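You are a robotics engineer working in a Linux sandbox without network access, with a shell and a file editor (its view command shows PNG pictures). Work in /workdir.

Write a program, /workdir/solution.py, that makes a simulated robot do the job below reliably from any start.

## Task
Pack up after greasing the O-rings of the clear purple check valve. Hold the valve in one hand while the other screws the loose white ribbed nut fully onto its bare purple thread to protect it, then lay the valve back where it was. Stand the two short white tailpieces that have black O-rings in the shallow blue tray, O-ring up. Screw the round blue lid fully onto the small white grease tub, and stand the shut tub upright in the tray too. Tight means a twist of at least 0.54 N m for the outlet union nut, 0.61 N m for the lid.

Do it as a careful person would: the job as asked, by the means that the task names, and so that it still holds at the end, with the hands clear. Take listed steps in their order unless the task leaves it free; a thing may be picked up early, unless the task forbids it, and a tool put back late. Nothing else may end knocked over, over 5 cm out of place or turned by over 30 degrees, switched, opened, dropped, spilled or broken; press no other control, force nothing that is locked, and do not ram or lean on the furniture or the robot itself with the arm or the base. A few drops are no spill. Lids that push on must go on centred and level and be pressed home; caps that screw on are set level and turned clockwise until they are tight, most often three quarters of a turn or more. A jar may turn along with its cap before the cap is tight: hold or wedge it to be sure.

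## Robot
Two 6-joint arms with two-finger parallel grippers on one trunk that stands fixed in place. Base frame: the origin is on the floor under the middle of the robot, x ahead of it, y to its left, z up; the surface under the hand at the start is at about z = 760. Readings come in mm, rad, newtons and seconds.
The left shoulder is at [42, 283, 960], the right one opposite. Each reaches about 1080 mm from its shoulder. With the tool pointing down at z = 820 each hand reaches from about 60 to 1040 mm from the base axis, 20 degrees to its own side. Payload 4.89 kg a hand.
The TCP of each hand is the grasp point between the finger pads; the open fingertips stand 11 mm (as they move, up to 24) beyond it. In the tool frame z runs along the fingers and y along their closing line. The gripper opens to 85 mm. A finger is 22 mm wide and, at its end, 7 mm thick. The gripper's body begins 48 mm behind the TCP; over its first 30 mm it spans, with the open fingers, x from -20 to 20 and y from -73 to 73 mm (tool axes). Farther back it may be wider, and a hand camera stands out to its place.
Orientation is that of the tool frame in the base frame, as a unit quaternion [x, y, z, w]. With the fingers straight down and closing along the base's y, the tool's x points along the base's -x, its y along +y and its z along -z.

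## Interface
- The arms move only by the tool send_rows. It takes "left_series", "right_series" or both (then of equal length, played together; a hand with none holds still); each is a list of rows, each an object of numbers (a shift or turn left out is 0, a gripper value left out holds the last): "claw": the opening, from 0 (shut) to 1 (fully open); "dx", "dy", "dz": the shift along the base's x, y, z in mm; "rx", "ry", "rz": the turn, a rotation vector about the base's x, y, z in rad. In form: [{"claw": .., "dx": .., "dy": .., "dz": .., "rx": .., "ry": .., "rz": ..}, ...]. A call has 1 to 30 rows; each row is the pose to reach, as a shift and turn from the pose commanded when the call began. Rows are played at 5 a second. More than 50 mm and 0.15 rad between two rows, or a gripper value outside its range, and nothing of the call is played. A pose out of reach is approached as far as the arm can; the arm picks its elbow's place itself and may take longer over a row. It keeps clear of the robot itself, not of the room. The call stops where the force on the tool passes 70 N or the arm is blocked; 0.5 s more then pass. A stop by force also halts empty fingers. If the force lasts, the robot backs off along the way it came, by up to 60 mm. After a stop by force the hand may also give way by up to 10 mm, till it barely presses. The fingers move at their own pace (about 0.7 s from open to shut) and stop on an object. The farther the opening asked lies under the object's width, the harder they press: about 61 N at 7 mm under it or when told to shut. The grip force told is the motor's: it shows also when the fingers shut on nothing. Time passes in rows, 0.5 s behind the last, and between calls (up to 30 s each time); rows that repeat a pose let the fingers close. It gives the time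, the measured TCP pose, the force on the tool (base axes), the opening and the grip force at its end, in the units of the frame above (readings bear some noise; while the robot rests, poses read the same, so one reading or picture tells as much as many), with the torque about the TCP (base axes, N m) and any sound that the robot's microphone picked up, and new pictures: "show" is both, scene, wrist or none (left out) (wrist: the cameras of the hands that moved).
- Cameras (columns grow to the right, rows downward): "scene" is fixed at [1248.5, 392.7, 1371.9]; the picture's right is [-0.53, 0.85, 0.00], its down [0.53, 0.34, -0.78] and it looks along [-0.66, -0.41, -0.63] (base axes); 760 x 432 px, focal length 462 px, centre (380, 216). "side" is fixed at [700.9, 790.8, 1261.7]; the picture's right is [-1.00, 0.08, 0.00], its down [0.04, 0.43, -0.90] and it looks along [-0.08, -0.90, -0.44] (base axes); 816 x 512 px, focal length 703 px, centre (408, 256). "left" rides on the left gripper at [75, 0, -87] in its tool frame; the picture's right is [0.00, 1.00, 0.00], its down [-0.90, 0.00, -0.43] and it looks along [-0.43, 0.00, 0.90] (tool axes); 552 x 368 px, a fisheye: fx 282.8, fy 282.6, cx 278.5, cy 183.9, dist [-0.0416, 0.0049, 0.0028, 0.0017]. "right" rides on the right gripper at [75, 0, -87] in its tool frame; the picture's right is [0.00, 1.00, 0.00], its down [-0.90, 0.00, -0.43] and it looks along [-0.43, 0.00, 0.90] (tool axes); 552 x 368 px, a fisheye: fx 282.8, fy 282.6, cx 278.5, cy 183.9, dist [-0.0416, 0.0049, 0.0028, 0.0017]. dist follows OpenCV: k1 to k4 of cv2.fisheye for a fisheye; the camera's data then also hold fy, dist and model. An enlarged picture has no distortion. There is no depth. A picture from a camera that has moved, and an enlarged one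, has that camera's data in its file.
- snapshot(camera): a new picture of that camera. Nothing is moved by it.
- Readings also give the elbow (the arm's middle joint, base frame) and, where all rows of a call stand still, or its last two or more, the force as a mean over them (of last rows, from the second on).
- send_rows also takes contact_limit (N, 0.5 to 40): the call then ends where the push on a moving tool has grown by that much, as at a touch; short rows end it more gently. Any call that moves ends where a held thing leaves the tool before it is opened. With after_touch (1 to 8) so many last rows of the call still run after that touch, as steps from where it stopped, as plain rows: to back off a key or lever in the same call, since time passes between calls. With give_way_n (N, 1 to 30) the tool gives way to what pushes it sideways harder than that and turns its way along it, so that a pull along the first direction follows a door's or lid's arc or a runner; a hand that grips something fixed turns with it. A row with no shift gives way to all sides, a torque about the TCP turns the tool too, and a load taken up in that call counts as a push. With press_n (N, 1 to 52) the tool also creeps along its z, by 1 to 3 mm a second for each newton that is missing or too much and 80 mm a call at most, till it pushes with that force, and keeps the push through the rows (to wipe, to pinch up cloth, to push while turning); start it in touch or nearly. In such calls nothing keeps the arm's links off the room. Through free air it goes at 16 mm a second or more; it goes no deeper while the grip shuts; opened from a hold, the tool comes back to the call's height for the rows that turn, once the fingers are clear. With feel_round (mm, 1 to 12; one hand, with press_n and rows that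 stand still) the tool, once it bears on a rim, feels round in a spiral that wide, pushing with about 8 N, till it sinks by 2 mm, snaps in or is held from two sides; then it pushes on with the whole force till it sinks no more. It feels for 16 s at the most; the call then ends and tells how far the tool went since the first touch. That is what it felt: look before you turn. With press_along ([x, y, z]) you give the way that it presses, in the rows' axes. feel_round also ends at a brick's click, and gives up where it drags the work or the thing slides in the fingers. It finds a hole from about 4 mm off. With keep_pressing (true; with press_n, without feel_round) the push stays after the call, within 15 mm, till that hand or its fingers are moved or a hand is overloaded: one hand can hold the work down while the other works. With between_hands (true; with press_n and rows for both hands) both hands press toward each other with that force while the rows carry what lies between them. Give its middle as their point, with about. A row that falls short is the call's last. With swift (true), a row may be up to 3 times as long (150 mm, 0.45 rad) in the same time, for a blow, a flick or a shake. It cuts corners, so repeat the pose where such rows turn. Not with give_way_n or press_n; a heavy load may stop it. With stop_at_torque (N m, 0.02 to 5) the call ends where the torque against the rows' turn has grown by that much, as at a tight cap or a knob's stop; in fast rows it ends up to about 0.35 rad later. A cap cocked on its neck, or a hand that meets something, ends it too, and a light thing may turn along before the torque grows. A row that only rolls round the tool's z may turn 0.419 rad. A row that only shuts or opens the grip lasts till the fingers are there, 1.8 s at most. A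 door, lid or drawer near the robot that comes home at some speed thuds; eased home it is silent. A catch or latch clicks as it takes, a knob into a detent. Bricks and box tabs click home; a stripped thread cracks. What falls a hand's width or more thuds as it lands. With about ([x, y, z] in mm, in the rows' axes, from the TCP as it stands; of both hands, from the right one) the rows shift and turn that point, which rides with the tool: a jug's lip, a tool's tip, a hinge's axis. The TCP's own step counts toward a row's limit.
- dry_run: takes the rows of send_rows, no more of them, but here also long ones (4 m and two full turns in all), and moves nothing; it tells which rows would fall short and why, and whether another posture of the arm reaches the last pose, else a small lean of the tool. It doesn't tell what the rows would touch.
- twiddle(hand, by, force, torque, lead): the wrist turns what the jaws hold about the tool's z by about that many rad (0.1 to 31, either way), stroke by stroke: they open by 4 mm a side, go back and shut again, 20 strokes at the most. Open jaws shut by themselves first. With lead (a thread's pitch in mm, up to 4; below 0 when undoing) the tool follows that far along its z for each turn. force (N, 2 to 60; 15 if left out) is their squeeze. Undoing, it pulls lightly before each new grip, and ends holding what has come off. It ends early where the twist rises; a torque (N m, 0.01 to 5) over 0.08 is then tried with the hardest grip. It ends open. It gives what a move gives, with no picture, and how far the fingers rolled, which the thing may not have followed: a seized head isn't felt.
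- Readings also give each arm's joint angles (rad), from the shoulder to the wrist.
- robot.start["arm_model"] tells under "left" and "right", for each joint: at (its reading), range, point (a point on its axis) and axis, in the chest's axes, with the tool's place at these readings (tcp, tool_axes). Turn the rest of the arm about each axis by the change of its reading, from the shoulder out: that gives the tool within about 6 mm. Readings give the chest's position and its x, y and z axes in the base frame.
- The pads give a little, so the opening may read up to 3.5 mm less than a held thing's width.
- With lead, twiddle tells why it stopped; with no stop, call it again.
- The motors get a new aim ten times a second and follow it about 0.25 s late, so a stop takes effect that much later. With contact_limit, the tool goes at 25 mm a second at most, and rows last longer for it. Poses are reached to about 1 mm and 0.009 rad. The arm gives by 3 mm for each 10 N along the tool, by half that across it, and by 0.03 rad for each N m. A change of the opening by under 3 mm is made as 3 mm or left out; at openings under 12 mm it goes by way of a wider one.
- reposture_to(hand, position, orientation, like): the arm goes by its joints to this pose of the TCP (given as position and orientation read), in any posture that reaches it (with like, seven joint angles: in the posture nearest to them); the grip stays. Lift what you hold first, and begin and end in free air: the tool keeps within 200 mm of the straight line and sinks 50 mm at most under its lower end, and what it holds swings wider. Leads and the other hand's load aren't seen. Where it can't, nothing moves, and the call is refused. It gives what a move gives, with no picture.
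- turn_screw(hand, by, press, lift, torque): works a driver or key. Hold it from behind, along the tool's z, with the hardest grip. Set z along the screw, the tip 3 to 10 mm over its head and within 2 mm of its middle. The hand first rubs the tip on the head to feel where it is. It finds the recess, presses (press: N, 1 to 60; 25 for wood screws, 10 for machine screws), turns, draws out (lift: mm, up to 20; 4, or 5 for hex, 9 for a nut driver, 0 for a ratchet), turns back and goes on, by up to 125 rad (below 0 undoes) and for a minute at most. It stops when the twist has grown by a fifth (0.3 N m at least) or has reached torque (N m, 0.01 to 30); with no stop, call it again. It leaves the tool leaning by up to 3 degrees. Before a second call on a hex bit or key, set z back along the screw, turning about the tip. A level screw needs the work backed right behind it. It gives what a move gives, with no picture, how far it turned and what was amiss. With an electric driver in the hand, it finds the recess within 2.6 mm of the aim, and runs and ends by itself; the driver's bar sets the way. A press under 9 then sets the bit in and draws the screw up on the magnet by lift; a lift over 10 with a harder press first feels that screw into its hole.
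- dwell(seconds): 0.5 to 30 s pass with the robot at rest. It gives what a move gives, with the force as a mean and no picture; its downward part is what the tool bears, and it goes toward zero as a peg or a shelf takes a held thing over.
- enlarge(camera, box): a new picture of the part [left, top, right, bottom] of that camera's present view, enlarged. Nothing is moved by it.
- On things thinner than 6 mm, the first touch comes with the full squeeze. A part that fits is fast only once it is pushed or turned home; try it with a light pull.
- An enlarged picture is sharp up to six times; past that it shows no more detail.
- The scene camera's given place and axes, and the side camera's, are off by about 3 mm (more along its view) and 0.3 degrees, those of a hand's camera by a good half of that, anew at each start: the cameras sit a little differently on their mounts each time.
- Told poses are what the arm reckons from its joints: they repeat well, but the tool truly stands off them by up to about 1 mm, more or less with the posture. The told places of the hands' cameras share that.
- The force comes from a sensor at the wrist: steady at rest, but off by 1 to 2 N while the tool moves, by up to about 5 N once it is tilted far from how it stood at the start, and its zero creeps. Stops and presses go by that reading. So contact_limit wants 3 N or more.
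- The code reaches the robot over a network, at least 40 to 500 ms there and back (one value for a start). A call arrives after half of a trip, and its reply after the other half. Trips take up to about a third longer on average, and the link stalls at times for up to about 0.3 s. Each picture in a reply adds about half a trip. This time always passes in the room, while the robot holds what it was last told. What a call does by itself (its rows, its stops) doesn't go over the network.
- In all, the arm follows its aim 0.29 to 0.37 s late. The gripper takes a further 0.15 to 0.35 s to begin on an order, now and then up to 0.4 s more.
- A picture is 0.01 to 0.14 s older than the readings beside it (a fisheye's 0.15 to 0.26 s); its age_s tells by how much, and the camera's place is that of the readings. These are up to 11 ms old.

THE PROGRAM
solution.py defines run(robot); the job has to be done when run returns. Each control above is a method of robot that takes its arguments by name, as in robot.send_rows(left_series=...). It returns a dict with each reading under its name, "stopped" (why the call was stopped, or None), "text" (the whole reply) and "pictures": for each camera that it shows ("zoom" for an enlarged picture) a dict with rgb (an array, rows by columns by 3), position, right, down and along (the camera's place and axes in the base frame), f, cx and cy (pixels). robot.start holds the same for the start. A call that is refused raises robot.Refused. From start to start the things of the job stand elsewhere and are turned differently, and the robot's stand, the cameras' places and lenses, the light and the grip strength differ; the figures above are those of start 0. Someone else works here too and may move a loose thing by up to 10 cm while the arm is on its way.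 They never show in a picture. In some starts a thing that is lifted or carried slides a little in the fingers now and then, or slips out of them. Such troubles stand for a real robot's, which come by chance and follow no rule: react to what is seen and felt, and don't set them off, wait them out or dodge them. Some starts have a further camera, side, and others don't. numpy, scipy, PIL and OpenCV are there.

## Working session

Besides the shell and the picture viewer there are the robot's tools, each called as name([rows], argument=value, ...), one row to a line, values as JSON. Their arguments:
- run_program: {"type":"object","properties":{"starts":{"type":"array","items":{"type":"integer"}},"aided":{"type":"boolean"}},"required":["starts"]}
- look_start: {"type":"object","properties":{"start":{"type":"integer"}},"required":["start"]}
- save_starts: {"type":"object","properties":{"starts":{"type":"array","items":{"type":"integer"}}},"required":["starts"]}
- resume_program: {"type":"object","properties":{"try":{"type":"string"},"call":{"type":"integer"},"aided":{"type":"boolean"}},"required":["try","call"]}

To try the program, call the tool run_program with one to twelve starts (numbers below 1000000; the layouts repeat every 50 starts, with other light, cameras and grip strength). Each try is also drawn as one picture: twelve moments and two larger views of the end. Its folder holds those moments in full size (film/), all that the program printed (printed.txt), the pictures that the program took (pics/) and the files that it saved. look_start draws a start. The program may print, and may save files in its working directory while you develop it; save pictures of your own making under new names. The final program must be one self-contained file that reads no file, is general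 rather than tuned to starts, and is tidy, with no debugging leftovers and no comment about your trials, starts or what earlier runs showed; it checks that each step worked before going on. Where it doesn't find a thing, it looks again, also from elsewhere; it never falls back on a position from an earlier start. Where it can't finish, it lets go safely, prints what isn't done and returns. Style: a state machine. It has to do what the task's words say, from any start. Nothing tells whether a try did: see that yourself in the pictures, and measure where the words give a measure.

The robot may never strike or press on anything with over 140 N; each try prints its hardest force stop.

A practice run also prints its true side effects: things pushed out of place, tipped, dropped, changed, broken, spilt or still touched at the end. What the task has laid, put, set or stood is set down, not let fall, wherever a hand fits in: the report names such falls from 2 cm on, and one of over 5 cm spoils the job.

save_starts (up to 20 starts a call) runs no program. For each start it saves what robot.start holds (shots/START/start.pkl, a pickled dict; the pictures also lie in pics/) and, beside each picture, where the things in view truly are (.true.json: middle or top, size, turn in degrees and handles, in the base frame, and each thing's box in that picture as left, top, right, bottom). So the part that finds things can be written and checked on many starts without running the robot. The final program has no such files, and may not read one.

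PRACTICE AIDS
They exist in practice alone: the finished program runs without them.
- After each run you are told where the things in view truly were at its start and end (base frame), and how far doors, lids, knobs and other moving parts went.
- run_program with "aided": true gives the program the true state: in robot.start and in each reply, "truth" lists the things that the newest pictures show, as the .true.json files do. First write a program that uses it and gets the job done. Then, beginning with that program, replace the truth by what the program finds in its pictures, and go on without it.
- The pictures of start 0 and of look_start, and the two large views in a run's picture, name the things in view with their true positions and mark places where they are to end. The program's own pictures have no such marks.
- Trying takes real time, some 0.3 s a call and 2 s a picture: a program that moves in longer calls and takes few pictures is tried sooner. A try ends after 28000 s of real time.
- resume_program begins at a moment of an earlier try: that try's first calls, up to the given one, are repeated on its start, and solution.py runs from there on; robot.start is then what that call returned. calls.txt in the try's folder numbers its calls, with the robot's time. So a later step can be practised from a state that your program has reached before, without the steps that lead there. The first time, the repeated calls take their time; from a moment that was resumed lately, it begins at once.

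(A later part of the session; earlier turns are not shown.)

```bash
cd /workdir && cat src/d_arm.py src/b_vision.py
```

```text
# ---------------------------------------------------------------- arms

FULL_OPENING = 85.0
ROLL_LIMIT = 2.85           # how far the last joint is used, either way


class Mishap(Exception):
    """A step did not work out; the job goes on from a new look at the bench."""


def tip_length(opening):
    """How far the fingertips stand beyond the TCP."""
    return np.sqrt(57.8 ** 2 - (opening / 2 - 5.4) ** 2) - 33.4


def row(shift, turn):
    return dict(zip(("dx", "dy", "dz", "rx", "ry", "rz"), map(float, (*shift, *turn))))


def turning_rows(turn, step):
    """Rows that make the turn in equal steps of at most that size."""
    count = int(np.ceil(np.linalg.norm(turn) / step))
    return [row(np.zeros(3), turn * k / count) for k in range(1, count + 1)]


class Kinematics:
    """The arm's chain of joints, from the model that the robot gives."""

    def __init__(self, model, chest):
        self.used = [i for i, axis in enumerate(model["axis"]) if np.any(axis)]
        self.rest = np.array(model["at"])[self.used]
        self.limits = np.array(model["range"])[self.used] + [0.1, -0.1]
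        self.limits[2, 0] = 0.27            # keep the elbow a little bent
        self.points = chest.place(np.array(model["point"])[self.used])
        self.axes = unit(np.array(model["axis"])[self.used] @ chest.axes.T)
        self.tool = chest * Pose(np.array(model["tcp"]), rot(rotvec(np.array(model["tool_axes"]).T)))

    def forward(self, joints):
        """The tool's pose, and a point on and the direction of each joint's axis."""
        moved = Pose(np.zeros(3), np.eye(3))
        points, axes = [], []
        for turn, point, axis in zip(rot(self.axes * (joints - self.rest)[:, None]), self.points, self.axes):
            points.append(moved.place(point))
            axes.append(moved.axes @ axis)
            moved = moved * Pose(point - turn @ point, turn)
        return moved * self.tool, np.array(points), np.array(axes)

    def solve(self, target):
        """Joint angles for the pose, with the elbow up and the wrist outward, or None."""
        joints = self.rest.copy()
        for _ in range(30):
            pose, points, axes = self.forward(joints)
            error = np.r_[(target.at - pose.at) / 300, np.cross(pose.z, target.z)]
            shifts, leans = np.cross(axes, pose.at - points).T / 300, axes.T - np.outer(pose.z, axes @ pose.z)
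            jacobian = np.vstack([shifts, leans])[:, :5]
            if np.abs(error).max() < 1e-3:
                roll = rotvec(target.axes @ pose.axes.T) @ axes[5]
                joints[5] = (joints[5] + roll + np.pi) % (2 * np.pi) - np.pi
                return joints if np.all((joints > self.limits[:, 0]) & (joints < self.limits[:, 1])) else None
            step = np.linalg.solve(jacobian.T @ jacobian + 1e-3 * np.eye(5), jacobian.T @ error)
            joints[:5] += step * min(1.0, 0.6 / np.abs(step).max())
            joints[2] = max(joints[2], 0.15)
        return None


class Link:
    """The robot, with its newest readings."""

    def __init__(self, robot):
        self.robot = robot
        self.readings = robot.start

    def call(self, control, **arguments):
        try:
            reply = getattr(self.robot, control)(**arguments)
        except self.robot.Refused as refusal:
            raise Mishap(f"{control} was refused: {refusal}") from refusal
        if "left_position" in reply:
            self.readings = reply
        return reply

    def picture(self, camera, box=None):
        if box is None:
            return self.call("snapshot", camera=camera)["pictures"][camera]
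        return self.call("enlarge", camera=camera, box=box)["pictures"]["zoom"]


class Hand:
    """An arm with its gripper, its camera and what it holds."""

    def __init__(self, link, name):
        start = link.robot.start
        self.link, self.name = link, name
        self.side = 1.0 if name == "left" else -1.0
        chest = Pose(np.array(start["chest position"]), np.array(start["chest axes"]).T)
        self.arm = Kinematics(start["arm_model"][name], chest)
        self.base = self.arm.points[0]
        self.roll_sense = np.sign(self.arm.axes[5] @ self.arm.tool.z)
        self.lens = start["pictures"][name]
        self.mount = self.pose.inverse() * Camera(self.lens).pose
        self.camera_error = np.zeros(3)     # told minus true place of the camera, in the tool's axes
        self.load = None                    # the thing in the fingers
        self.grip = None                    # its pose in the tool's axes

    def reading(self, name):
        return np.array(self.link.readings[f"{self.name}_{name}"], float)

    @property
    def pose(self):
        return Pose(self.reading("position"), Rotation.from_quat(self.reading("orientation")).as_matrix())

    @property
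    def held(self):
        return self.pose * self.grip

    @property
    def joints(self):
        return self.reading("joint angles")[self.arm.used]

    @property
    def opening(self):
        return float(self.reading("opening"))

    @property
    def tips(self):
        """The corners of the fingertips, in the tool's axes."""
        return [[x, 0.0, tip_length(self.opening)] for x in (-11.0, 11.0)]

    @property
    def roll(self):
        """The last joint's angle, growing as the tool turns a right-hand thread on."""
        return self.roll_sense * self.joints[5]

    @property
    def twist_felt(self):
        """The torque about the tool's z; positive where it resists screwing on."""
        return float(-self.reading("ft_torque") @ self.pose.z)

    def with_roll(self, pose, roll):
        """The pose turned about the tool's z so that the last joint stands at that roll."""
        for turn in (0.0, 1.0):
            turned = Pose(pose.at, pose.axes @ rot(Z * turn))
            joints = self.arm.solve(turned)
            if joints is not None:
                return Pose(pose.at, turned.axes @ rot(Z * (roll - self.roll_sense * joints[5])))
        raise Mishap(f"the {self.name} hand cannot reach {pose.at.round()}")

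    def reachable(self, pose):
        """The pose, drawn in toward the shoulder as far as the arm needs."""
        inward = heading(bearing(self.base - pose.at))
        nearer = (pose.shifted(shift * inward) for shift in range(0, 100, 10))
        return next((other for other in nearer if self.arm.solve(other) is not None), pose)

    def look(self, point=None, radius=None):
        """The hand camera's view: whole, or enlarged round the point."""
        box = None if point is None else Camera(self.lens, self.pose * self.mount).box(point, radius)
        return View(self.link.picture(self.name, box), self.pose.axes @ self.camera_error)

    def send(self, rows, **options):
        """Play rows; returns why they were stopped, if they were."""
        stopped = self.link.call("send_rows", **{f"{self.name}_series": rows}, **options)["stopped"]
        self.check_load()
        return stopped

    def check_load(self):
        if self.load and self.opening < self.load.part.width - 12:
            lost, self.load = self.load, None
            lost.lose(self.pose.at)
            raise Mishap(f"the {lost.name} slipped out of the {self.name} hand")

    def play(self, poses, opening=None, settle=1, **options):
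        """Go through the poses, one a row, and rest at the last for some rows."""
        poses = list(poses) + [poses[-1]] * settle
        for first in range(0, len(poses), 30):
            origin, turn, rows = self.pose, np.zeros(3), []
            for pose in poses[first:first + 30]:
                turn, before = rotvec(pose.axes @ origin.axes.T), turn
                if np.linalg.norm(turn - before) > np.pi:
                    turn = turn - 2 * np.pi * unit(turn)
                rows.append(row(pose.at - origin.at, turn))
                if opening is not None:
                    rows[-1]["claw"] = float(np.clip(opening / FULL_OPENING, 0, 1))
            stopped = self.send(rows, **options)
            if stopped:
                return stopped
        return None

    def line(self, start, end, step):
        """Poses along a straight line; the turn is made the way round that the joints allow."""
        turn = rotvec(end.axes @ start.axes.T)
        shares = np.linspace(0, 1, 17)
        first, last = self.arm.solve(start), self.arm.solve(end)
        first = self.joints if first is None else first
        if np.linalg.norm(turn) < 0.4 and (last is None or abs(last[5] - first[5]) < np.pi):
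            axes = [rot(u * turn) @ start.axes for u in shares]
        elif last is None:
            raise Mishap(f"the {self.name} hand cannot reach {end.at.round()}")
        else:
            axes = [self.arm.forward(first + u * (last - first))[0].axes for u in shares]
            axes[0], axes[-1] = start.axes, end.axes
        turns = [rotvec(b @ a.T) for a, b in zip(axes, axes[1:])]
        count = int(max(1, np.ceil(np.linalg.norm(end.at - start.at) / step),
                        np.ceil(16 * np.linalg.norm(turns, axis=1).max() / 0.13)))
        poses = []
        for u in np.arange(1, count + 1) / count:
            k = min(int(16 * u), 15)
            poses.append(Pose(start.at + u * (end.at - start.at), rot((16 * u - k) * turns[k]) @ axes[k]))
        return poses

    def move(self, *targets, opening=None, settle=1):
        """Straight lines through free air."""
        poses, start = [], self.pose
        for target in targets:
            poses += self.line(start, target, 30.0 if self.load else 42.0)
            start = target
        stopped = self.play(poses, opening, settle)
        if not stopped and 3 < np.linalg.norm(self.pose.at - start.at) < 25:
            stopped = self.play([start])
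        if stopped or np.linalg.norm(self.pose.at - start.at) > 8:
            raise Mishap(f"the {self.name} hand did not get to {start.at.round()}: {stopped}")

    def align(self, target, tolerance=0.3):
        """Go to a pose nearby and trim away what is left of the error."""
        for _ in range(3):
            self.move(target, settle=2)
            if np.linalg.norm(self.pose.at - target.at) < tolerance:
                break

    def feel(self, target, step=4.0, limit=5.0):
        """Go slowly toward the target; tells whether something was touched on the way."""
        return bool(self.play(self.line(self.pose, target, step), contact_limit=limit))

    def fingers(self, opening):
        self.play([self.pose], opening)

    def twist(self, by, step, axis, **options):
        """Turn about the z of the pose `axis` as onto a right-hand thread; tells whether it was stopped."""
        return bool(self.send(turning_rows(-by * axis.z, step), about=(axis.at - self.pose.at).tolist(), **options))

    def roll_to(self, roll):
        self.send(turning_rows((roll - self.roll) * self.pose.z, 0.4))

    def torque(self):
        """The twist felt after a rest."""
        self.link.call("dwell", seconds=0.5)
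        return self.twist_felt

    def hold(self, thing, pose):
        """Note that the thing, at this pose, is in the fingers; these keep it in their middle."""
        grip = self.pose.inverse() * pose
        pinch = grip.at if thing.kind in VALVES else grip.place(thing.part.pinch * Z)
        self.load, self.grip, thing.lost_at = thing, grip.shifted(-pinch[1] * Y), None

    def find_between(self, thing, outline, guess):
        """Measure a thing that is between the fingers."""
        view = self.look(guess.place(thing.part.pinch * Z), 55)
        found = measure_held(view, outline, guess, self.pose.axes)
        if found.support < 0.5:
            raise Mishap(f"the {thing.name} is not between the fingers as it should be")
        return found.pose

    def check_grip(self, outline=None):
        """Measure the load anew: it may have slid."""
        self.hold(self.load, self.find_between(self.load, outline or self.load.part.held, self.held))

    def grasp(self, thing, width):
        """Shut the fingers on the thing; tells whether something of that width is between them."""
        self.fingers(0.0)
        if abs(self.opening - width) < 4.5:
            self.hold(thing, thing.pose)
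        return self.load is thing

    def let_go(self, margin=11.0):
        if self.load:
            self.load.pose = self.held
        self.load = None
        self.fingers(self.opening + margin)

# ---------------------------------------------------------------- pictures

class Camera:
    """A pinhole or fisheye camera; its pose has the picture's right, down and along as axes."""

    def __init__(self, lens, pose=None):
        self.picture = lens
        self.pose = pose or Pose(np.asarray(lens["position"], float),
                                 np.array([lens["right"], lens["down"], lens["along"]], float).T)
        self.eye = self.pose.at
        self.height, self.width = lens["rgb"].shape[:2]

    def project(self, points):
        c = self.picture
        x, y, z = np.moveaxis((np.asarray(points) - self.eye) @ self.pose.axes, -1, 0)
        if c.get("dist") is None:
            scale = 1.0 / np.maximum(z, 1e-3)
        else:
            r = np.hypot(x, y) + 1e-9
            t = np.minimum(np.arctan2(r, z), 1.5)
            scale = t * np.polyval(np.r_[np.asarray(c["dist"])[::-1], 1.0], t * t) / r
        return np.stack([c["cx"] + c["f"] * x * scale, c["cy"] + c.get("fy", c["f"]) * y * scale], -1)

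    def pixels_per_mm(self, points):
        return self.picture["f"] / np.linalg.norm(np.asarray(points) - self.eye, axis=-1)

    def box(self, point, radius):
        """The part of the picture that shows a ball round the point, or None if it is out of sight."""
        size = np.array([self.width, self.height])
        middle, half = self.project(point), max(40.0, radius * self.pixels_per_mm(point))
        low, high = np.maximum(middle - half, 0), np.minimum(middle + half, size)
        return [int(v) for v in (*low, *high)] if np.all(high - low > 30) else None


class View(Camera):
    """A picture, split into layers of log brightness and colour with the colour cast taken out."""

    def __init__(self, picture, error=0.0):
        pose = Camera(picture).pose
        super().__init__(picture, pose.shifted(-error))
        rgb = np.log(cv2.GaussianBlur(picture["rgb"].astype(np.float32), (0, 0), 0.8) + 10.0)
        light = rgb.mean(axis=2)
        r, g, b = np.moveaxis(rgb - np.median(rgb[light >= np.percentile(light, 65)], axis=0), 2, 0)
        self.layers = {"light": (r + g + b) / 3, "blue": b - r, "yellow": np.minimum(r, g) - b,
                       "purple": np.minimum(r - g + 0.08, (b - g) / 2),
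                       "colour": np.maximum(np.maximum(r, g), b) - np.minimum(np.minimum(r, g), b)}

    def sample(self, layer, pixels):
        """The layer at a two-dimensional array of pixels; NaN outside of the picture."""
        pixels = np.clip(pixels, -10, 5000).astype(np.float32)
        return cv2.remap(self.layers[layer], pixels, None, cv2.INTER_LINEAR,
                         borderMode=cv2.BORDER_CONSTANT, borderValue=np.nan)


def grid(area, cell, height):
    x, y = np.meshgrid(np.arange(area[0], area[1], cell), np.arange(area[2], area[3], cell), indexing="ij")
    return np.stack([x, y, np.full_like(x, TABLE + height)], -1)


def around(point, reach):
    return point[0] - reach, point[0] + reach, point[1] - reach, point[1] + reach


# How a standing part's top face looks: its height, and tests of the form (layer, radius a,
# radius b, none, full), met as layer(b) - layer(a) rises from none to full all round.
PATTERNS = {
    "nut": (29.0, [("light", 18, 25.5, 0.0, 0.25), ("light", 8, 25.5, 0.0, 0.25),
                   ("yellow", 10, 26, -0.07, -0.03), ("blue", 10, 26, -0.2, -0.1)]),
    "tailpiece": (32.0, [("light", 10, 17, 0.0, 0.35), ("light", 21, 17, -0.1, 0.1),
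                         ("light", 3, 23.5, 0.0, 0.2), ("blue", 10, 24, -0.2, -0.1)]),
    "open tub": (43.0, [("yellow", 30, 8, 0.0, 0.08), ("yellow", 30, 16, 0.0, 0.05),
                        ("light", 19, 23, -0.04, 0.1), ("colour", 8, 30, -0.7, -0.45)]),
    "lid": (15.0, [("blue", 40, 22, 0.1, 0.5), ("blue", 40, 8, 0.1, 0.5), ("blue", 31, 24, -0.1, 0.3)]),
    "tub": (46.5, [("blue", 40, 22, 0.1, 0.5), ("blue", 40, 8, 0.1, 0.5), ("blue", 31, 24, -0.1, 0.3)]),
}


def spot_round(view, kind, area, cell=2.0, count=4):
    """Places in the area where a part of this kind seems to stand, as (score, pose)."""
    height, tests = PATTERNS[kind]
    margin = int(np.ceil(41 / cell))
    points = grid(np.add(area, margin * cell * np.array([-1, 1, -1, 1])), cell, height)
    pixels = view.project(points)
    inner = points[margin:-margin, margin:-margin]
    score = np.ones(inner.shape[:2], np.float32)
    for layer, a, b, none, full in tests:
        plane = cv2.GaussianBlur(view.sample(layer, pixels), (3, 3), 0.8 / cell)
        met = np.zeros_like(score)
        for turn in np.arange(16) * np.pi / 8:
            rings = []
            for radius in (a, b):
                i, j = margin + radius / cell * heading(turn)[:2]
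                rings.append(cv2.warpAffine(plane, np.array([[1, 0, -j], [0, 1, -i]]), score.shape[::-1]))
            met += np.nan_to_num(np.clip((rings[1] - rings[0] - none) / (full - none), -1, 1)) / 16
        score *= np.maximum(met, 0)
    found = []
    smooth = cv2.GaussianBlur(score, (0, 0), 1.2 / cell)
    for _ in range(count):
        best = np.unravel_index(np.argmax(smooth), score.shape)
        if score[best] < 0.15:
            break
        found.append((float(score[best]), standing(level(inner[best]))))
        smooth[np.linalg.norm(inner - inner[best], axis=2) < 35] = score[best] = 0
    return found


def blobs(view, layer, threshold, area, height, gap):
    """The patches of a colour on a level plane, as the (x, y) of their cells of 2 by 2 mm."""
    points = grid(area, 2.0, height)
    mask = (np.nan_to_num(view.sample(layer, view.project(points))) > threshold).astype(np.uint8)
    mask = cv2.morphologyEx(mask, cv2.MORPH_OPEN, np.ones((2, 2), np.uint8))
    mask = cv2.morphologyEx(mask, cv2.MORPH_CLOSE, cv2.getStructuringElement(cv2.MORPH_ELLIPSE, (gap, gap)))
    count, labels, stats, _ = cv2.connectedComponentsWithStats(mask)
    return [points[labels == i][:, :2].astype(np.float32) for i in range(1, count) if stats[i, cv2.CC_STAT_AREA] > 300]


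def rectangle(cells):
    """Middle, length, width and heading of the smallest rectangle round the cells."""
    middle, (length, width), degrees = cv2.minAreaRect(cells)
    if length < width:
        return middle, width, length, np.radians(degrees + 90)
    return middle, length, width, np.radians(degrees)


def spot_tray(view, area):
    found = []
    for cells in blobs(view, "blue", 0.4, area, 12.0, 3):
        middle, length, width, yaw = rectangle(cells)
        filled = min(1, 4 * len(cells) / (length * width))
        score = filled * np.exp(-((length - 175) / 35) ** 2 - ((width - 125) / 35) ** 2)
        found.append((score, Pose(level(middle), rot(Z * yaw))))
    return found


def spot_valve(view, area):
    """Lying valves; which end is which is left to the outline."""
    found = []
    for cells in blobs(view, "purple", 0.06, area, 30.5, 15):
        middle, length, width, _ = rectangle(cells)
        yaw = bearing(np.linalg.eigh(np.cov(cells.T))[1][:, 1])
        score = np.exp(-((length - 120) / 50) ** 2 - ((width - 62) / 35) ** 2)
        found.append((score, standing(level(middle, 30.5), heading(yaw))))
    return found


def spot(view, kind, area):
    if kind == "tray":
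        found = spot_tray(view, area)
    elif kind in VALVES:
        found = spot_valve(view, area)
    else:
        found = spot_round(view, kind, area)
    return sorted((f for f in found if f[0] > 0.15), key=lambda f: -f[0])
```

```bash
cd /workdir && cat src/e_room.py src/f_bench.py
```

```text
# ---------------------------------------------------------------- things and the room between them

# width: between the fingers. radius, height: the room it takes. pinch: where the pads take it,
# above its foot. tips: how far above its foot the fingertips stay. sight: the radius that a close
# look takes in. support: how much of its outline has to show. held: its outline in the fingers.
Part = namedtuple("Part", "width radius height pinch tips sight support held")

PARTS = {
    "valve": Part(60.5, 31.0, 61.0, 30.5, 12.0, 105.0, 0.4, None),
    "capped valve": Part(60.5, 31.0, 61.0, 30.5, 12.0, 105.0, 0.4, None),
    "nut": Part(61.5, 31.5, 29.0, 14.5, 3.5, 55.0, 0.7, "held nut"),
    "tailpiece": Part(49.4, 25.0, 32.0, 29.0, 17.0, 55.0, 0.7, "tailpiece"),
    "lid": Part(54.0, 27.0, 15.0, 8.0, 2.0, 55.0, 0.6, "lid"),
    "open tub": Part(48.6, 32.0, 43.0, 37.0, 30.0, 55.0, 0.6, "open tub"),
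    "tub": Part(54.0, 32.0, 46.5, 39.5, 31.5, 55.0, 0.45, "tub"),
    "tray": Part(120.0, 0.0, 20.0, 0.0, 0.0, 130.0, 0.35, None),
}
TRAY_INSIDE = np.array([82.0, 57.0])    # half length and half width
TRAY_FLOOR = 4.0
VALVE_PINCH = 10.0                      # along its axis, from the middle of its body
HOLD_HEIGHT = 230.0                     # a level hand's wrist hangs clear of the bench at this height
STAND_OFF = 110.0                       # how far back a level hand waits
ALL_ROUND = np.radians(np.arange(-180, 180, 15))
TILTS = np.radians([0, 6, 12, 18, 24, 29, 34, 39, 45])

# neck, cap: the outlines of the bare neck and of the cap on it. end: how far the neck's end is
# from its part's origin. start: how far the cap drops over the neck before the thread takes.
# run: how far it then turns, at least. seat: how far down the neck it ends. room: how far the
# fingertips may reach beyond the cap. tight: the twist asked.
Thread = namedtuple("Thread", "neck cap end start run seat room tight")

NUT_THREAD = Thread("valve end", "held nut", 63.0, 5.5, 19.0, 16.0, 17.0, 0.54)
LID_THREAD = Thread("open tub", "lid top", 43.0, 8.5, 3.5, 11.5, 6.0, 0.61)
TORQUE_MARGIN = 0.28                            # how far over "tight" a cap is turned
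LID_SEAT = LID_THREAD.end - LID_THREAD.seat     # heights above the tub's foot
TUB_WAIST = 12.0


class Thing:
    """A thing of the job, and where it is."""

    def __init__(self, name, kind):
        self.name, self.kind = name, kind
        self.pose = None        # unknown till it has been spotted
        self.home = None        # where it was first picked up
        self.lost_at = None     # where it was last, if it has gone from there
        self.searched = []      # where it has been looked for in vain since
        self.fitted = False     # a cap that has gone onto its neck is no longer a thing of its own

    @property
    def part(self):
        return PARTS[self.kind]

    @property
    def upset(self):
        """Whether a thing that should stand is leaning, on its side or upside down."""
        return bool(self.pose) and self.kind not in VALVES and self.pose.z[2] < 0.975

    @property
    def middle(self):
        return self.pose.place(self.part.height / 2 * Z * (self.kind not in VALVES))

    def lose(self, place):
        self.pose, self.lost_at, self.searched = None, place, []

    def posts(self):
        """Upright cylinders (x, y, radius, top) that cover the thing."""
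        part, pose = self.part, self.pose
        if self.kind in VALVES:
            return valve_posts(pose)
        if self.kind == "tray":
            u, v = TRAY_INSIDE + 1.5
            rim = [(a, b, 0) for a in np.linspace(-u, u, 29) for b in (-v, v)]
            rim += [(a, b, 0) for a in (-u, u) for b in np.linspace(-v, v, 21)]
            return [(*point[:2], 2.0, TABLE + part.height) for point in pose.place(rim)]
        if self.upset:
            return [(*self.middle[:2], part.radius + 5, self.middle[2] + part.radius)]
        return [(*pose.at[:2], part.radius, pose.at[2] + part.height)]


def valve_posts(pose):
    return [(*pose.place(s * Z)[:2], 33.0, TABLE + 62.0) for s in np.linspace(-58, 58, 7)]


def find_clutter(views):
    """Posts for whatever coloured or dark stands on the bench: the space that no view sees through."""
    plain = []
    for view in views:
        odd = ((view.layers["colour"] > 0.3) | (view.layers["light"] < -0.9)).astype(np.uint8)
        view.layers["odd"] = cv2.morphologyEx(odd, cv2.MORPH_CLOSE, np.ones((9, 9), np.uint8)).astype(np.float32)
    heights = np.arange(15.0, 170.0, 10.0)
    for height in heights:
        points = grid(BENCH, 6.0, height)
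        odd = np.array([view.sample("odd", view.project(points)) for view in views])
        plain.append(np.any(odd < 0.3, axis=0) | (np.sum(odd >= 0.3, axis=0) < len(views) - 2))
    solid = ~np.array(plain)
    tops = np.max(solid * heights[:, None, None], axis=0)
    keep = solid[:7].any(axis=0) & (solid.sum(axis=0) > 1)
    return np.c_[points[keep][:, :2], np.full(keep.sum(), 6.0), TABLE + tops[keep] + 12.0]


def clearance(balls, posts):
    """The smallest gap between balls (x, y, z, radius) that come down from above and the posts."""
    beside = np.linalg.norm(balls[:, None, :2] - posts[None, :, :2], axis=2) - posts[:, 2]
    above = balls[:, 2, None] - posts[:, 3]
    gaps = np.where(above > 0, np.hypot(np.maximum(beside, 0), above), beside) - balls[:, 3, None]
    return float(np.min(gaps, initial=100.0))


def hand_balls(hand, pose, joints, opening):
    """Balls that outline the fingers, the gripper with its camera, and the wrist."""
    tip, half = tip_length(opening), opening / 2
    quarter = [(11, half, tip_length(opening - 10), 0), (11, half + 7, tip, 0), (0, half + 7, tip, 0),
               (6, half + 10, tip - 22, 6), (6, half + 17, tip - 45, 9), (8, half + 19, -60, 12), (8, 22, -60, 12)]
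    balls = [(i * x, j * y, z, r) for x, y, z, r in quarter for i in (-1, 1) for j in (-1, 1)]
    balls = np.array(balls + [(0, 0, -110, 42), (0, 0, -170, 42), (78, 0, -92, 24), (-48, 0, -105, 32)], float)
    balls[:, :3] = pose.place(balls[:, :3])
    points = hand.arm.forward(joints)[1]
    wrist = [points[5], points[4], points[3], (points[3] + points[4]) / 2, (2 * points[3] + points[2]) / 3]
    return np.vstack([balls, np.c_[wrist, np.full(5, 58.0)]])


def pinch_pose(part, foot, axes):
    """The tool's pose with these axes on a part that stands at the pose foot."""
    tilt = angle(axes[:, 2], -foot.z)
    room = part.pinch - part.tips
    depth = max(4.5, (room - 11.0 * np.sin(tilt)) / np.cos(tilt))
    aside = np.clip(11.0 - (room - depth * np.cos(tilt)) / (np.sin(tilt) + 1e-6), 0.0, 7.0) * (depth == 4.5)
    back = tip_length(part.width) - depth
    return Pose(foot.place(part.pinch * Z) + axes @ [aside * np.sign(axes[:, 0] @ foot.z), 0.0, -back], axes)


def raised(pose, height):
    """The tool's pose drawn back along its fingers, at a slope of 45 degrees or more, to that height."""
    back = -pose.z if pose.z[2] < -0.7 else Z
    return pose.shifted(back / back[2] * max(0.0, height - pose.at[2]))


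def carried(pose, before, after):
    """The pose moved along with a thing that went from before to after."""
    return pose.turned(swing(before.z, after.z), before.at).shifted(after.at - before.at)


def best_pose(hand, poses, opening, posts):
    """Of the poses that the hand can come down to, the freest and handiest, as (cost, pose)."""
    best = np.inf, None
    for pose in poses:
        joints, approach = hand.arm.solve(pose), raised(pose.shifted(45.0 * Z), TABLE + 170)
        if joints is None or abs(joints[5]) > ROLL_LIMIT or hand.arm.solve(approach) is None:
            continue
        near = posts[np.linalg.norm(posts[:, :2] - pose.at[:2], axis=1) < 420]
        balls = hand_balls(hand, pose, joints, opening)
        gap = min(clearance(balls, near), np.min((balls[:, 2] - balls[:, 3])[balls[:, 3] > 10]) - TABLE)
        cost = (max(0.0, 16 - gap) + 5 * max(0.0, 2 - gap) + 12 * max(0.0, 0.55 - joints[2])
                + 0.5 * abs(joints[5] - hand.joints[5]))
        if cost < best[0]:
            best = cost, pose
    return best


def pinch_poses(hand, part, foot, tilt):
    """Tool poses on a standing part: from any side for an upright tool, facing outward for a leaning one."""
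    yaws = bearing(foot.at - hand.base) + (ALL_ROUND if tilt < 0.05 else np.radians(np.arange(-75, 76, 12.5)))
    return [pinch_pose(part, foot, aim(yaw, tilt, tilt > 0)) for yaw in yaws]


def tilt_needed(hand, points):
    """About how far the tool has to lean outward to reach down to the points."""
    reaches = np.hypot(800 + 100 * np.cos(TILTS) + 242 * np.sin(TILTS), 133)
    distance = np.linalg.norm(points[..., :2] - hand.base[:2], axis=-1)
    return np.interp(distance, np.r_[reaches, reaches[-1] + 100], np.r_[TILTS, 4.0])


def plan_slots(tray, jobs, posts):
    """Places in the tray for the jobs (part, hand), in their order.

    They keep off the walls, off each other and off the posts, leave room for the fingers,
    and need as little lean of the tool as may be.
    """
    random = np.random.default_rng(0)
    margins = np.array([[part.radius - (3.5 if part is PARTS["tailpiece"] else 0)] for part, _ in jobs])
    room = TRAY_INSIDE - margins
    places = random.uniform(-1, 1, (6000, len(jobs), 2)) * room
    for spread in (12.0, 6.0, 3.0, 1.5, 0.0):
        spots = tray.place(np.pad(places, ((0, 0), (0, 0), (0, 1))))[..., :2]
        gaps = list(np.min(room - np.abs(places), axis=2).T + 2.0)
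        cost = np.zeros(len(places))
        others = [(post[:2], post[2]) for post in posts]
        for k, (part, hand) in enumerate(jobs):
            spot = spots[:, k]
            tilt = tilt_needed(hand, spot)
            cost += 9 * tilt + 80 * np.maximum(0, tilt - 0.62)
            gaps += [np.linalg.norm(spot - at, axis=1) - part.radius - radius for at, radius in others]
            if others:
                across = bearing(tray.at - hand.base) + np.radians([60, 75, 105, 120])
                fingers = [(part.width / 2 + 7) * heading(yaw)[:2] for yaw in across]
                beside = [[np.linalg.norm(spot + side * finger - at, axis=1) - radius - 8
                           for at, radius in others for side in (-1, 1)] for finger in fingers]
                gaps.append(np.min(beside, axis=1).max(axis=0))
            others.append((spot, part.radius))
        cost += np.sum(np.exp(np.minimum((9.0 - np.array(gaps)) / 2.5, 20)), axis=0)
        order = np.argsort(cost)
        places = np.repeat(places[order[:60]], 50, axis=0)
        places = np.clip(places + random.normal(0, 1, places.shape) * spread, -room, room)
    return [level(spot, TRAY_FLOOR) for spot in spots[order[0]]]


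def on_table(points, margin=0.0):
    return points[..., 0] - np.abs(points[..., 1]) > TABLE_CORNER + np.sqrt(2) * margin


def free_spots(wish, posts):
    """Places on the table round the wish, those first that are near it and far from the posts."""
    points = grid(around(wish, 130.0), 10.0, 0.0).reshape(-1, 3)
    points = points[on_table(points, 90.0)]
    gaps = np.min(np.linalg.norm(points[:, None, :2] - posts[:, :2], axis=2) - posts[:, 2], axis=1, initial=100.0)
    return points[np.argsort(0.35 * np.linalg.norm(points[:, :2] - wish[:2], axis=1) - gaps)]

# ---------------------------------------------------------------- finding and moving things

def poll(views, kind):
    """Places on the bench where the views see this kind of thing, as (votes, pose)."""
    hits = [(score, view.pixels_per_mm(pose.at), pose) for view in views for score, pose in spot(view, kind, BENCH)]
    places = []
    for _, _, pose in hits:
        near = [hit for hit in hits if apart(hit[2].at, pose.at) < 30]
        places.append((sum(hit[0] for hit in near), max(near, key=lambda hit: hit[0] * hit[1] ** 2)[2]))
    return places


class Bench:
    """What is known about the bench, and the ways to look at, take and put down its things."""

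    def __init__(self, robot):
        self.link = Link(robot)
        self.hands = Hand(self.link, "left"), Hand(self.link, "right")
        self.cameras = [name for name in ("scene", "side") if name in robot.start["pictures"]]
        self.valve, self.nut, self.tray = Thing("valve", "valve"), Thing("nut", "nut"), Thing("tray", "tray")
        self.tailpieces = Thing("first tailpiece", "tailpiece"), Thing("second tailpiece", "tailpiece")
        self.lid, self.tub = Thing("lid", "lid"), Thing("tub", "open tub")
        self.clutter = np.zeros((0, 4))
        self.blocked = []       # posts where a load did not come to rest

    @property
    def things(self):
        """The things of the job that are neither in a hand nor fitted to another."""
        things = self.valve, self.nut, *self.tailpieces, self.lid, self.tub, self.tray
        return [thing for thing in things if not thing.fitted and all(hand.load is not thing for hand in self.hands)]

    def other(self, hand):
        return self.hands[hand is self.hands[0]]

    def carrying(self):
        """A hand that has a load, if any; that with the valve comes last."""
        loaded = [hand for hand in self.hands if hand.load]
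        return min(loaded, key=lambda hand: hand.load is self.valve, default=None)

    def nearest_hand(self, point):
        """Of the empty hands, the one whose shoulder is nearest."""
        return min(self.hands, key=lambda hand: (bool(hand.load), apart(hand.base, point)))

    def posts(self, without=()):
        """All that stands on the bench."""
        posts = [post for thing in self.things if thing.pose and thing not in without for post in thing.posts()]
        return np.vstack([self.clutter, *posts])

    def in_tray(self, point):
        return bool(self.tray.pose and np.all(np.abs(self.tray.pose.inverse().place(point)[:2]) < TRAY_INSIDE - 12))

    def stowed(self, thing):
        """Whether it stands in the tray."""
        return (thing in self.things and thing is not self.tray and bool(thing.pose)
                and not thing.upset and self.in_tray(thing.pose.at))

    def floor(self, point):
        return level(point, TRAY_FLOOR if self.in_tray(point) else 0.0)

    def occupied(self, point, thing):
        """Whether another thing is known to be there."""
        others = [other for other in self.things if other.pose and other not in (thing, self.tray)]
        posts = [post for other in others for post in other.posts()]
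        return thing is not self.tray and any(apart(point, post) < post[2] + 5 for post in posts)

    # ---- looking

    def tour(self, attempt):
        """Views of the whole bench, from other places at each attempt."""
        sway = 45.0 * min(attempt, 1) * heading(2.4 * attempt)
        for hand in self.hands:
            self.park(hand)
        views = [View(self.link.picture(name)) for name in self.cameras]
        for hand in self.hands:
            for x, y, yaw in ((420.0, 90.0, 0.0), (720.0, 170.0, -0.3)):
                self.travel(hand, hand.reachable(Pose(level([x, hand.side * y], 270.0) + sway, aim(hand.side * yaw))))
                views.append(hand.look())
            self.park(hand)
        return views

    def survey(self, views):
        """Find the things in the views, and what else stands in the way.

        What was measured before is kept if it is still there. Lost things are left to a closer search.
        """
        known = {thing: thing.pose for thing in self.things
                 if thing.lost_at is None and not thing.upset and not self.stowed(thing)}
        places = [(*place, kind) for kind in sorted({thing.kind for thing in known}) for place in poll(views, kind)]
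        for thing in known:
            thing.pose = None
        for votes, pose, kind in sorted(places, key=lambda place: -place[0]):
            shifts = {thing: apart(last.at, pose.at) if last else 150.0
                      for thing, last in known.items() if thing.kind == kind and not thing.pose}
            thing = min(shifts, key=shifts.get, default=None)
            if thing and votes > 0.9 and not self.occupied(pose.at, thing):
                thing.pose = known[thing] if shifts[thing] < 20 else pose
        for thing, last in known.items():
            if last and not thing.pose:
                thing.lose(last.at)
        self.clutter = find_clutter(views)
        self.forget_clutter()

    def forget_clutter(self):
        """Drop the clutter that is only a thing of the job."""
        clutter = self.clutter
        posts = np.vstack([post for thing in self.things if thing.pose for post in thing.posts()] + [np.zeros(4)])
        beside = np.min(np.linalg.norm(clutter[:, None, :2] - posts[:, :2], axis=2) - posts[:, 2], axis=1)
        self.clutter = clutter[(beside > 18) & ~np.array([self.in_tray(post[:3]) for post in clutter], bool)]

    def guesses(self, hand, thing):
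        """Where the thing was last seen, and then where it may have been moved to."""
        last = thing.pose
        yield last
        area = around(last.at, 130 + thing.part.sight)
        for name in (hand.name, *self.cameras):
            view = hand.look() if name == hand.name else View(self.link.picture(name))
            yield from (pose for _, pose in spot(view, thing.kind, area)[:3] if not self.occupied(pose.at, thing))

    def locate(self, hand, thing):
        """Measure the thing with the hand's camera; returns how far it is from where it was thought to be."""
        last = thing.pose
        for guess in self.guesses(hand, thing):
            if thing is self.valve:
                way = guess.z if thing.kind == "valve" else guess.z * np.sign(guess.z @ thing.home.z)
                guess = standing(level(guess.at, thing.part.pinch), heading(bearing(way)))
            elif thing is not self.tray:
                guess = standing(self.floor(guess.at))
            view = hand.look(guess.at + thing.part.pinch / 2 * Z, thing.part.sight)
            pose, support, _ = measure(view, thing.kind, guess)
            if thing.kind == "capped valve" and measure(view, "valve", guess).support > max(support + 0.05, 0.65):
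                self.nut.fitted = False
                self.nut.lose(guess.at)
                raise Mishap("the nut is not on the valve")
            if support > thing.part.support:
                if thing not in (self.valve, self.tray):
                    hand.camera_error = hand.camera_error + 0.7 * (pose.at[2] - guess.at[2]) * Z @ hand.pose.axes
                thing.pose = pose.shifted(Z * (guess.at[2] - pose.at[2]))
                return apart(last.at, pose.at) + 60 * angle(last.z, pose.z)
        thing.lose(last.at)
        raise Mishap(f"the {thing.name} is not where it was")

    def locate_tray(self, hand):
        """Measure the tray; what stands in it has gone along if it was moved. Returns its change of pose."""
        last, goods = self.tray.pose, [thing for thing in self.things if self.stowed(thing)]
        moved = self.locate(hand, self.tray)
        if self.tray.pose.axes[:, 0] @ last.axes[:, 0] < 0:
            self.tray.pose = self.tray.pose.turned(rot(np.pi * Z), self.tray.pose.at)
        change = self.tray.pose * last.inverse()
        for thing in goods if moved > 15 else ():
            thing.pose = standing(change.place(thing.pose.at))
        return change

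    # ---- moving

    def safe_height(self, hand, target):
        """How high the TCP has to be on the way to the target."""
        start, posts = hand.pose.at, self.posts()
        way = (target.at - start)[:2]
        shares = np.clip((posts[:, :2] - start[:2]) @ way / (way @ way + 1e-9), 0, 1)
        near = np.linalg.norm(start[:2] + shares[:, None] * way - posts[:, :2], axis=1) < posts[:, 2] + 100
        hang = max(24.0, hand.load.part.pinch + 15 if hand.load else 0.0)
        return np.max(posts[near, 3], initial=TABLE + 20) + hang + 20

    def travel(self, hand, target, **options):
        """Draw back to a safe height if need be, cross over, and come down to the target."""
        height = self.safe_height(hand, target)
        ends = [hand.reachable(raised(pose, height)) for pose in (hand.pose, target) if pose.at[2] < height - 3]
        hand.move(*ends, target, **options)

    def park(self, hand):
        home = Pose(np.array([470.0, hand.side * 330.0, TABLE + 280.0]), aim(0.0))
        if np.linalg.norm(hand.pose.at - home.at) > 10:
            self.travel(hand, home, opening=None if hand.load else FULL_OPENING, settle=0)

    def look_down(self, hand, point, distance, yaw=0.0):
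        """Aim the hand's camera at the point, from as nearly above it as the arm reaches.

        yaw: the side that the camera stands on, 0 for the robot's.
        """
        outward = bearing(point - hand.base)
        for tilt in TILTS:
            axes = rot(Z * outward) @ rot(-Y * tilt) @ aim(yaw)
            pose = Pose(point - distance * axes[:, 2], axes)
            if hand.arm.solve(pose.shifted(20 * heading(outward))) is not None:
                return self.travel(hand, pose, opening=None if hand.load else FULL_OPENING, settle=2)
        raise Mishap(f"the {hand.name} hand cannot look at {point.round()}")

    def obstacles(self, hand, without=()):
        """The things on the bench, and the other arm with its load."""
        other = self.other(hand)
        balls = hand_balls(other, other.pose, other.joints, other.opening)
        arm = np.c_[balls[:, :2], balls[:, 3] + 25, balls[:, 2] + balls[:, 3] + 60]
        return np.vstack([self.posts(without), arm])

    def grasps(self, hand, thing, tilt):
        """Tool poses that take the thing, leaning by the tilt."""
        if thing is not self.valve:
            return pinch_poses(hand, thing.part, thing.pose, tilt)
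        return [pinch_pose(thing.part, standing(level(thing.pose.place(VALVE_PINCH * Z))), aim(bearing(thing.pose.z)))]

    def plan_grasp(self, hand, thing, tilt):
        """The best pose to take the thing from, as (cost, pose)."""
        return best_pose(hand, self.grasps(hand, thing, tilt), thing.part.width + 16, self.obstacles(hand, [thing]))

    def take(self, hand, thing, tilt=0.0):
        """Look at the thing from above and again from close by, and pick it up."""
        part = thing.part
        rise = (part.height - part.tips + 14) * Z
        if not self.other(hand).load:
            self.park(self.other(hand))
        for _ in range(5):
            target, planned_for = self.plan_grasp(hand, thing, tilt)[1], thing.pose
            if target is None:
                raise Mishap(f"the {hand.name} hand cannot reach the {thing.name}")
            self.travel(hand, raised(target.shifted(rise), TABLE + 125), opening=part.width + 16, settle=2)
            if self.locate(hand, thing) > 8:
                continue
            hand.move(carried(target, planned_for, thing.pose).shifted(rise), settle=2)
            if self.locate(hand, thing) > 4:
                continue
            target = carried(target, planned_for, thing.pose)
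            if not hand.feel(target) and hand.grasp(thing, part.width):
                thing.home = thing.home or thing.pose
                hand.move(hand.pose.shifted(rise), settle=0)
                return
            hand.fingers(part.width + 16)
            hand.move(hand.pose.shifted(rise), settle=0)
        raise Mishap(f"the {thing.name} could not be picked up")

    def plan_put(self, hand, foot):
        """The best tool pose that stands the load on that spot."""
        upright = Pose(foot, swing(hand.held.z, Z) @ hand.held.axes)
        return self.best_put(hand, [upright.turned(rot(Z * yaw), foot) for yaw in np.radians(np.arange(0, 360, 10))])

    def best_put(self, hand, places):
        """The best tool pose that has the load at one of these poses."""
        poses = [place * hand.grip.inverse() for place in places]
        target = best_pose(hand, poses, hand.opening + 11, self.obstacles(hand))[1]
        if target is None:
            raise Mishap(f"the {hand.name} hand cannot reach the place for the {hand.load.name}")
        return target

    def set_down(self, hand, target):
        """Lower the load till it rests, or the fingertips do; let go of it and draw back."""
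        thing = hand.load
        target = target.shifted(max(0.0, self.floor(target.at)[2] - np.min(target.place(hand.tips)[:, 2])) * Z)
        self.travel(hand, target.shifted(55 * Z), settle=0)
        touched = hand.feel(target.shifted(5 * Z), limit=4.0) or hand.feel(target.shifted(-22 * Z), 1.5, limit=4.0)
        if not touched or hand.pose.at[2] > target.at[2] + (22 if thing is self.valve else 13):
            self.blocked.append((*target.at[:2], 30.0, TABLE))
            hand.move(target.shifted(55 * Z))
            raise Mishap(f"the {thing.name} did not come to rest where it should")
        hand.let_go()
        hand.move(hand.pose.shifted((thing.part.height - thing.part.tips + 14) * Z), settle=0)
        hand.move(hand.reachable(raised(hand.pose, TABLE + 125)), settle=2)

    def free_spot(self, hand, wish):
        """A free spot of the table near the wish, where the hand is handy."""
        reach = np.clip(apart(wish, hand.base), 560.0, 720.0)
        kept_free = valve_posts(self.valve.home) if self.valve.home else []
        posts = np.vstack([self.obstacles(hand), *self.blocked, *kept_free])
        return free_spots(hand.base + reach * heading(bearing(wish - hand.base)), posts)[0]

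    def put_aside(self, hand):
        """Stand the load on the table, and see that it stands."""
        thing, foot = hand.load, self.free_spot(hand, hand.pose.at)
        self.travel(hand, self.plan_put(hand, foot).shifted(55 * Z), settle=2)
        hand.check_grip()
        self.set_down(hand, self.plan_put(hand, foot))
        self.locate(hand, thing)

    def abandon(self, hand):
        """Lower the load however it sits in the fingers, and let go. The valve goes to its old place."""
        if hand.load is self.valve:
            low = Pose(level(self.valve.home.at, 12.0), aim(bearing(self.valve.home.z)))
        else:
            low = Pose(self.free_spot(hand, np.array([600.0, 0.0, TABLE])) + 12.0 * Z, aim(0.0))
        self.travel(hand, low.shifted(130 * Z))
        hand.feel(low, 3.0)
        hand.let_go()
        hand.move(hand.pose.shifted(70 * Z))

    def bring_near(self, hand, thing):
        """Move a thing that is hard to get at, or in the way, to a free spot."""
        self.take(hand, thing, min(TILTS, key=lambda tilt: self.plan_grasp(hand, thing, tilt)[0] + 5 * tilt))
        self.put_aside(hand)
        self.park(hand)

    def holding_pose(self, holder, hand, wish):
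        """A level pose for the holder, near the wish, that both arms reach and that clears the bench."""
        posts = self.posts()
        for spot in free_spots(wish, posts):
            pose = Pose(level(spot, HOLD_HEIGHT), aim(-0.6 * holder.side, np.pi / 2))
            joints = [holder.arm.solve(pose.shifted(-back * pose.z)) for back in (0.0, STAND_OFF + 15)]
            above = hand.arm.solve(Pose(pose.at + [60.0, 60.0 * holder.side, 135.0], aim(0.0)))
            reached = all(solution is not None for solution in (*joints, above))
            if reached and clearance(hand_balls(holder, pose, joints[0], 60.0), posts) > 10:
                return pose
        raise Mishap("there is no room for the two hands to work together")
```

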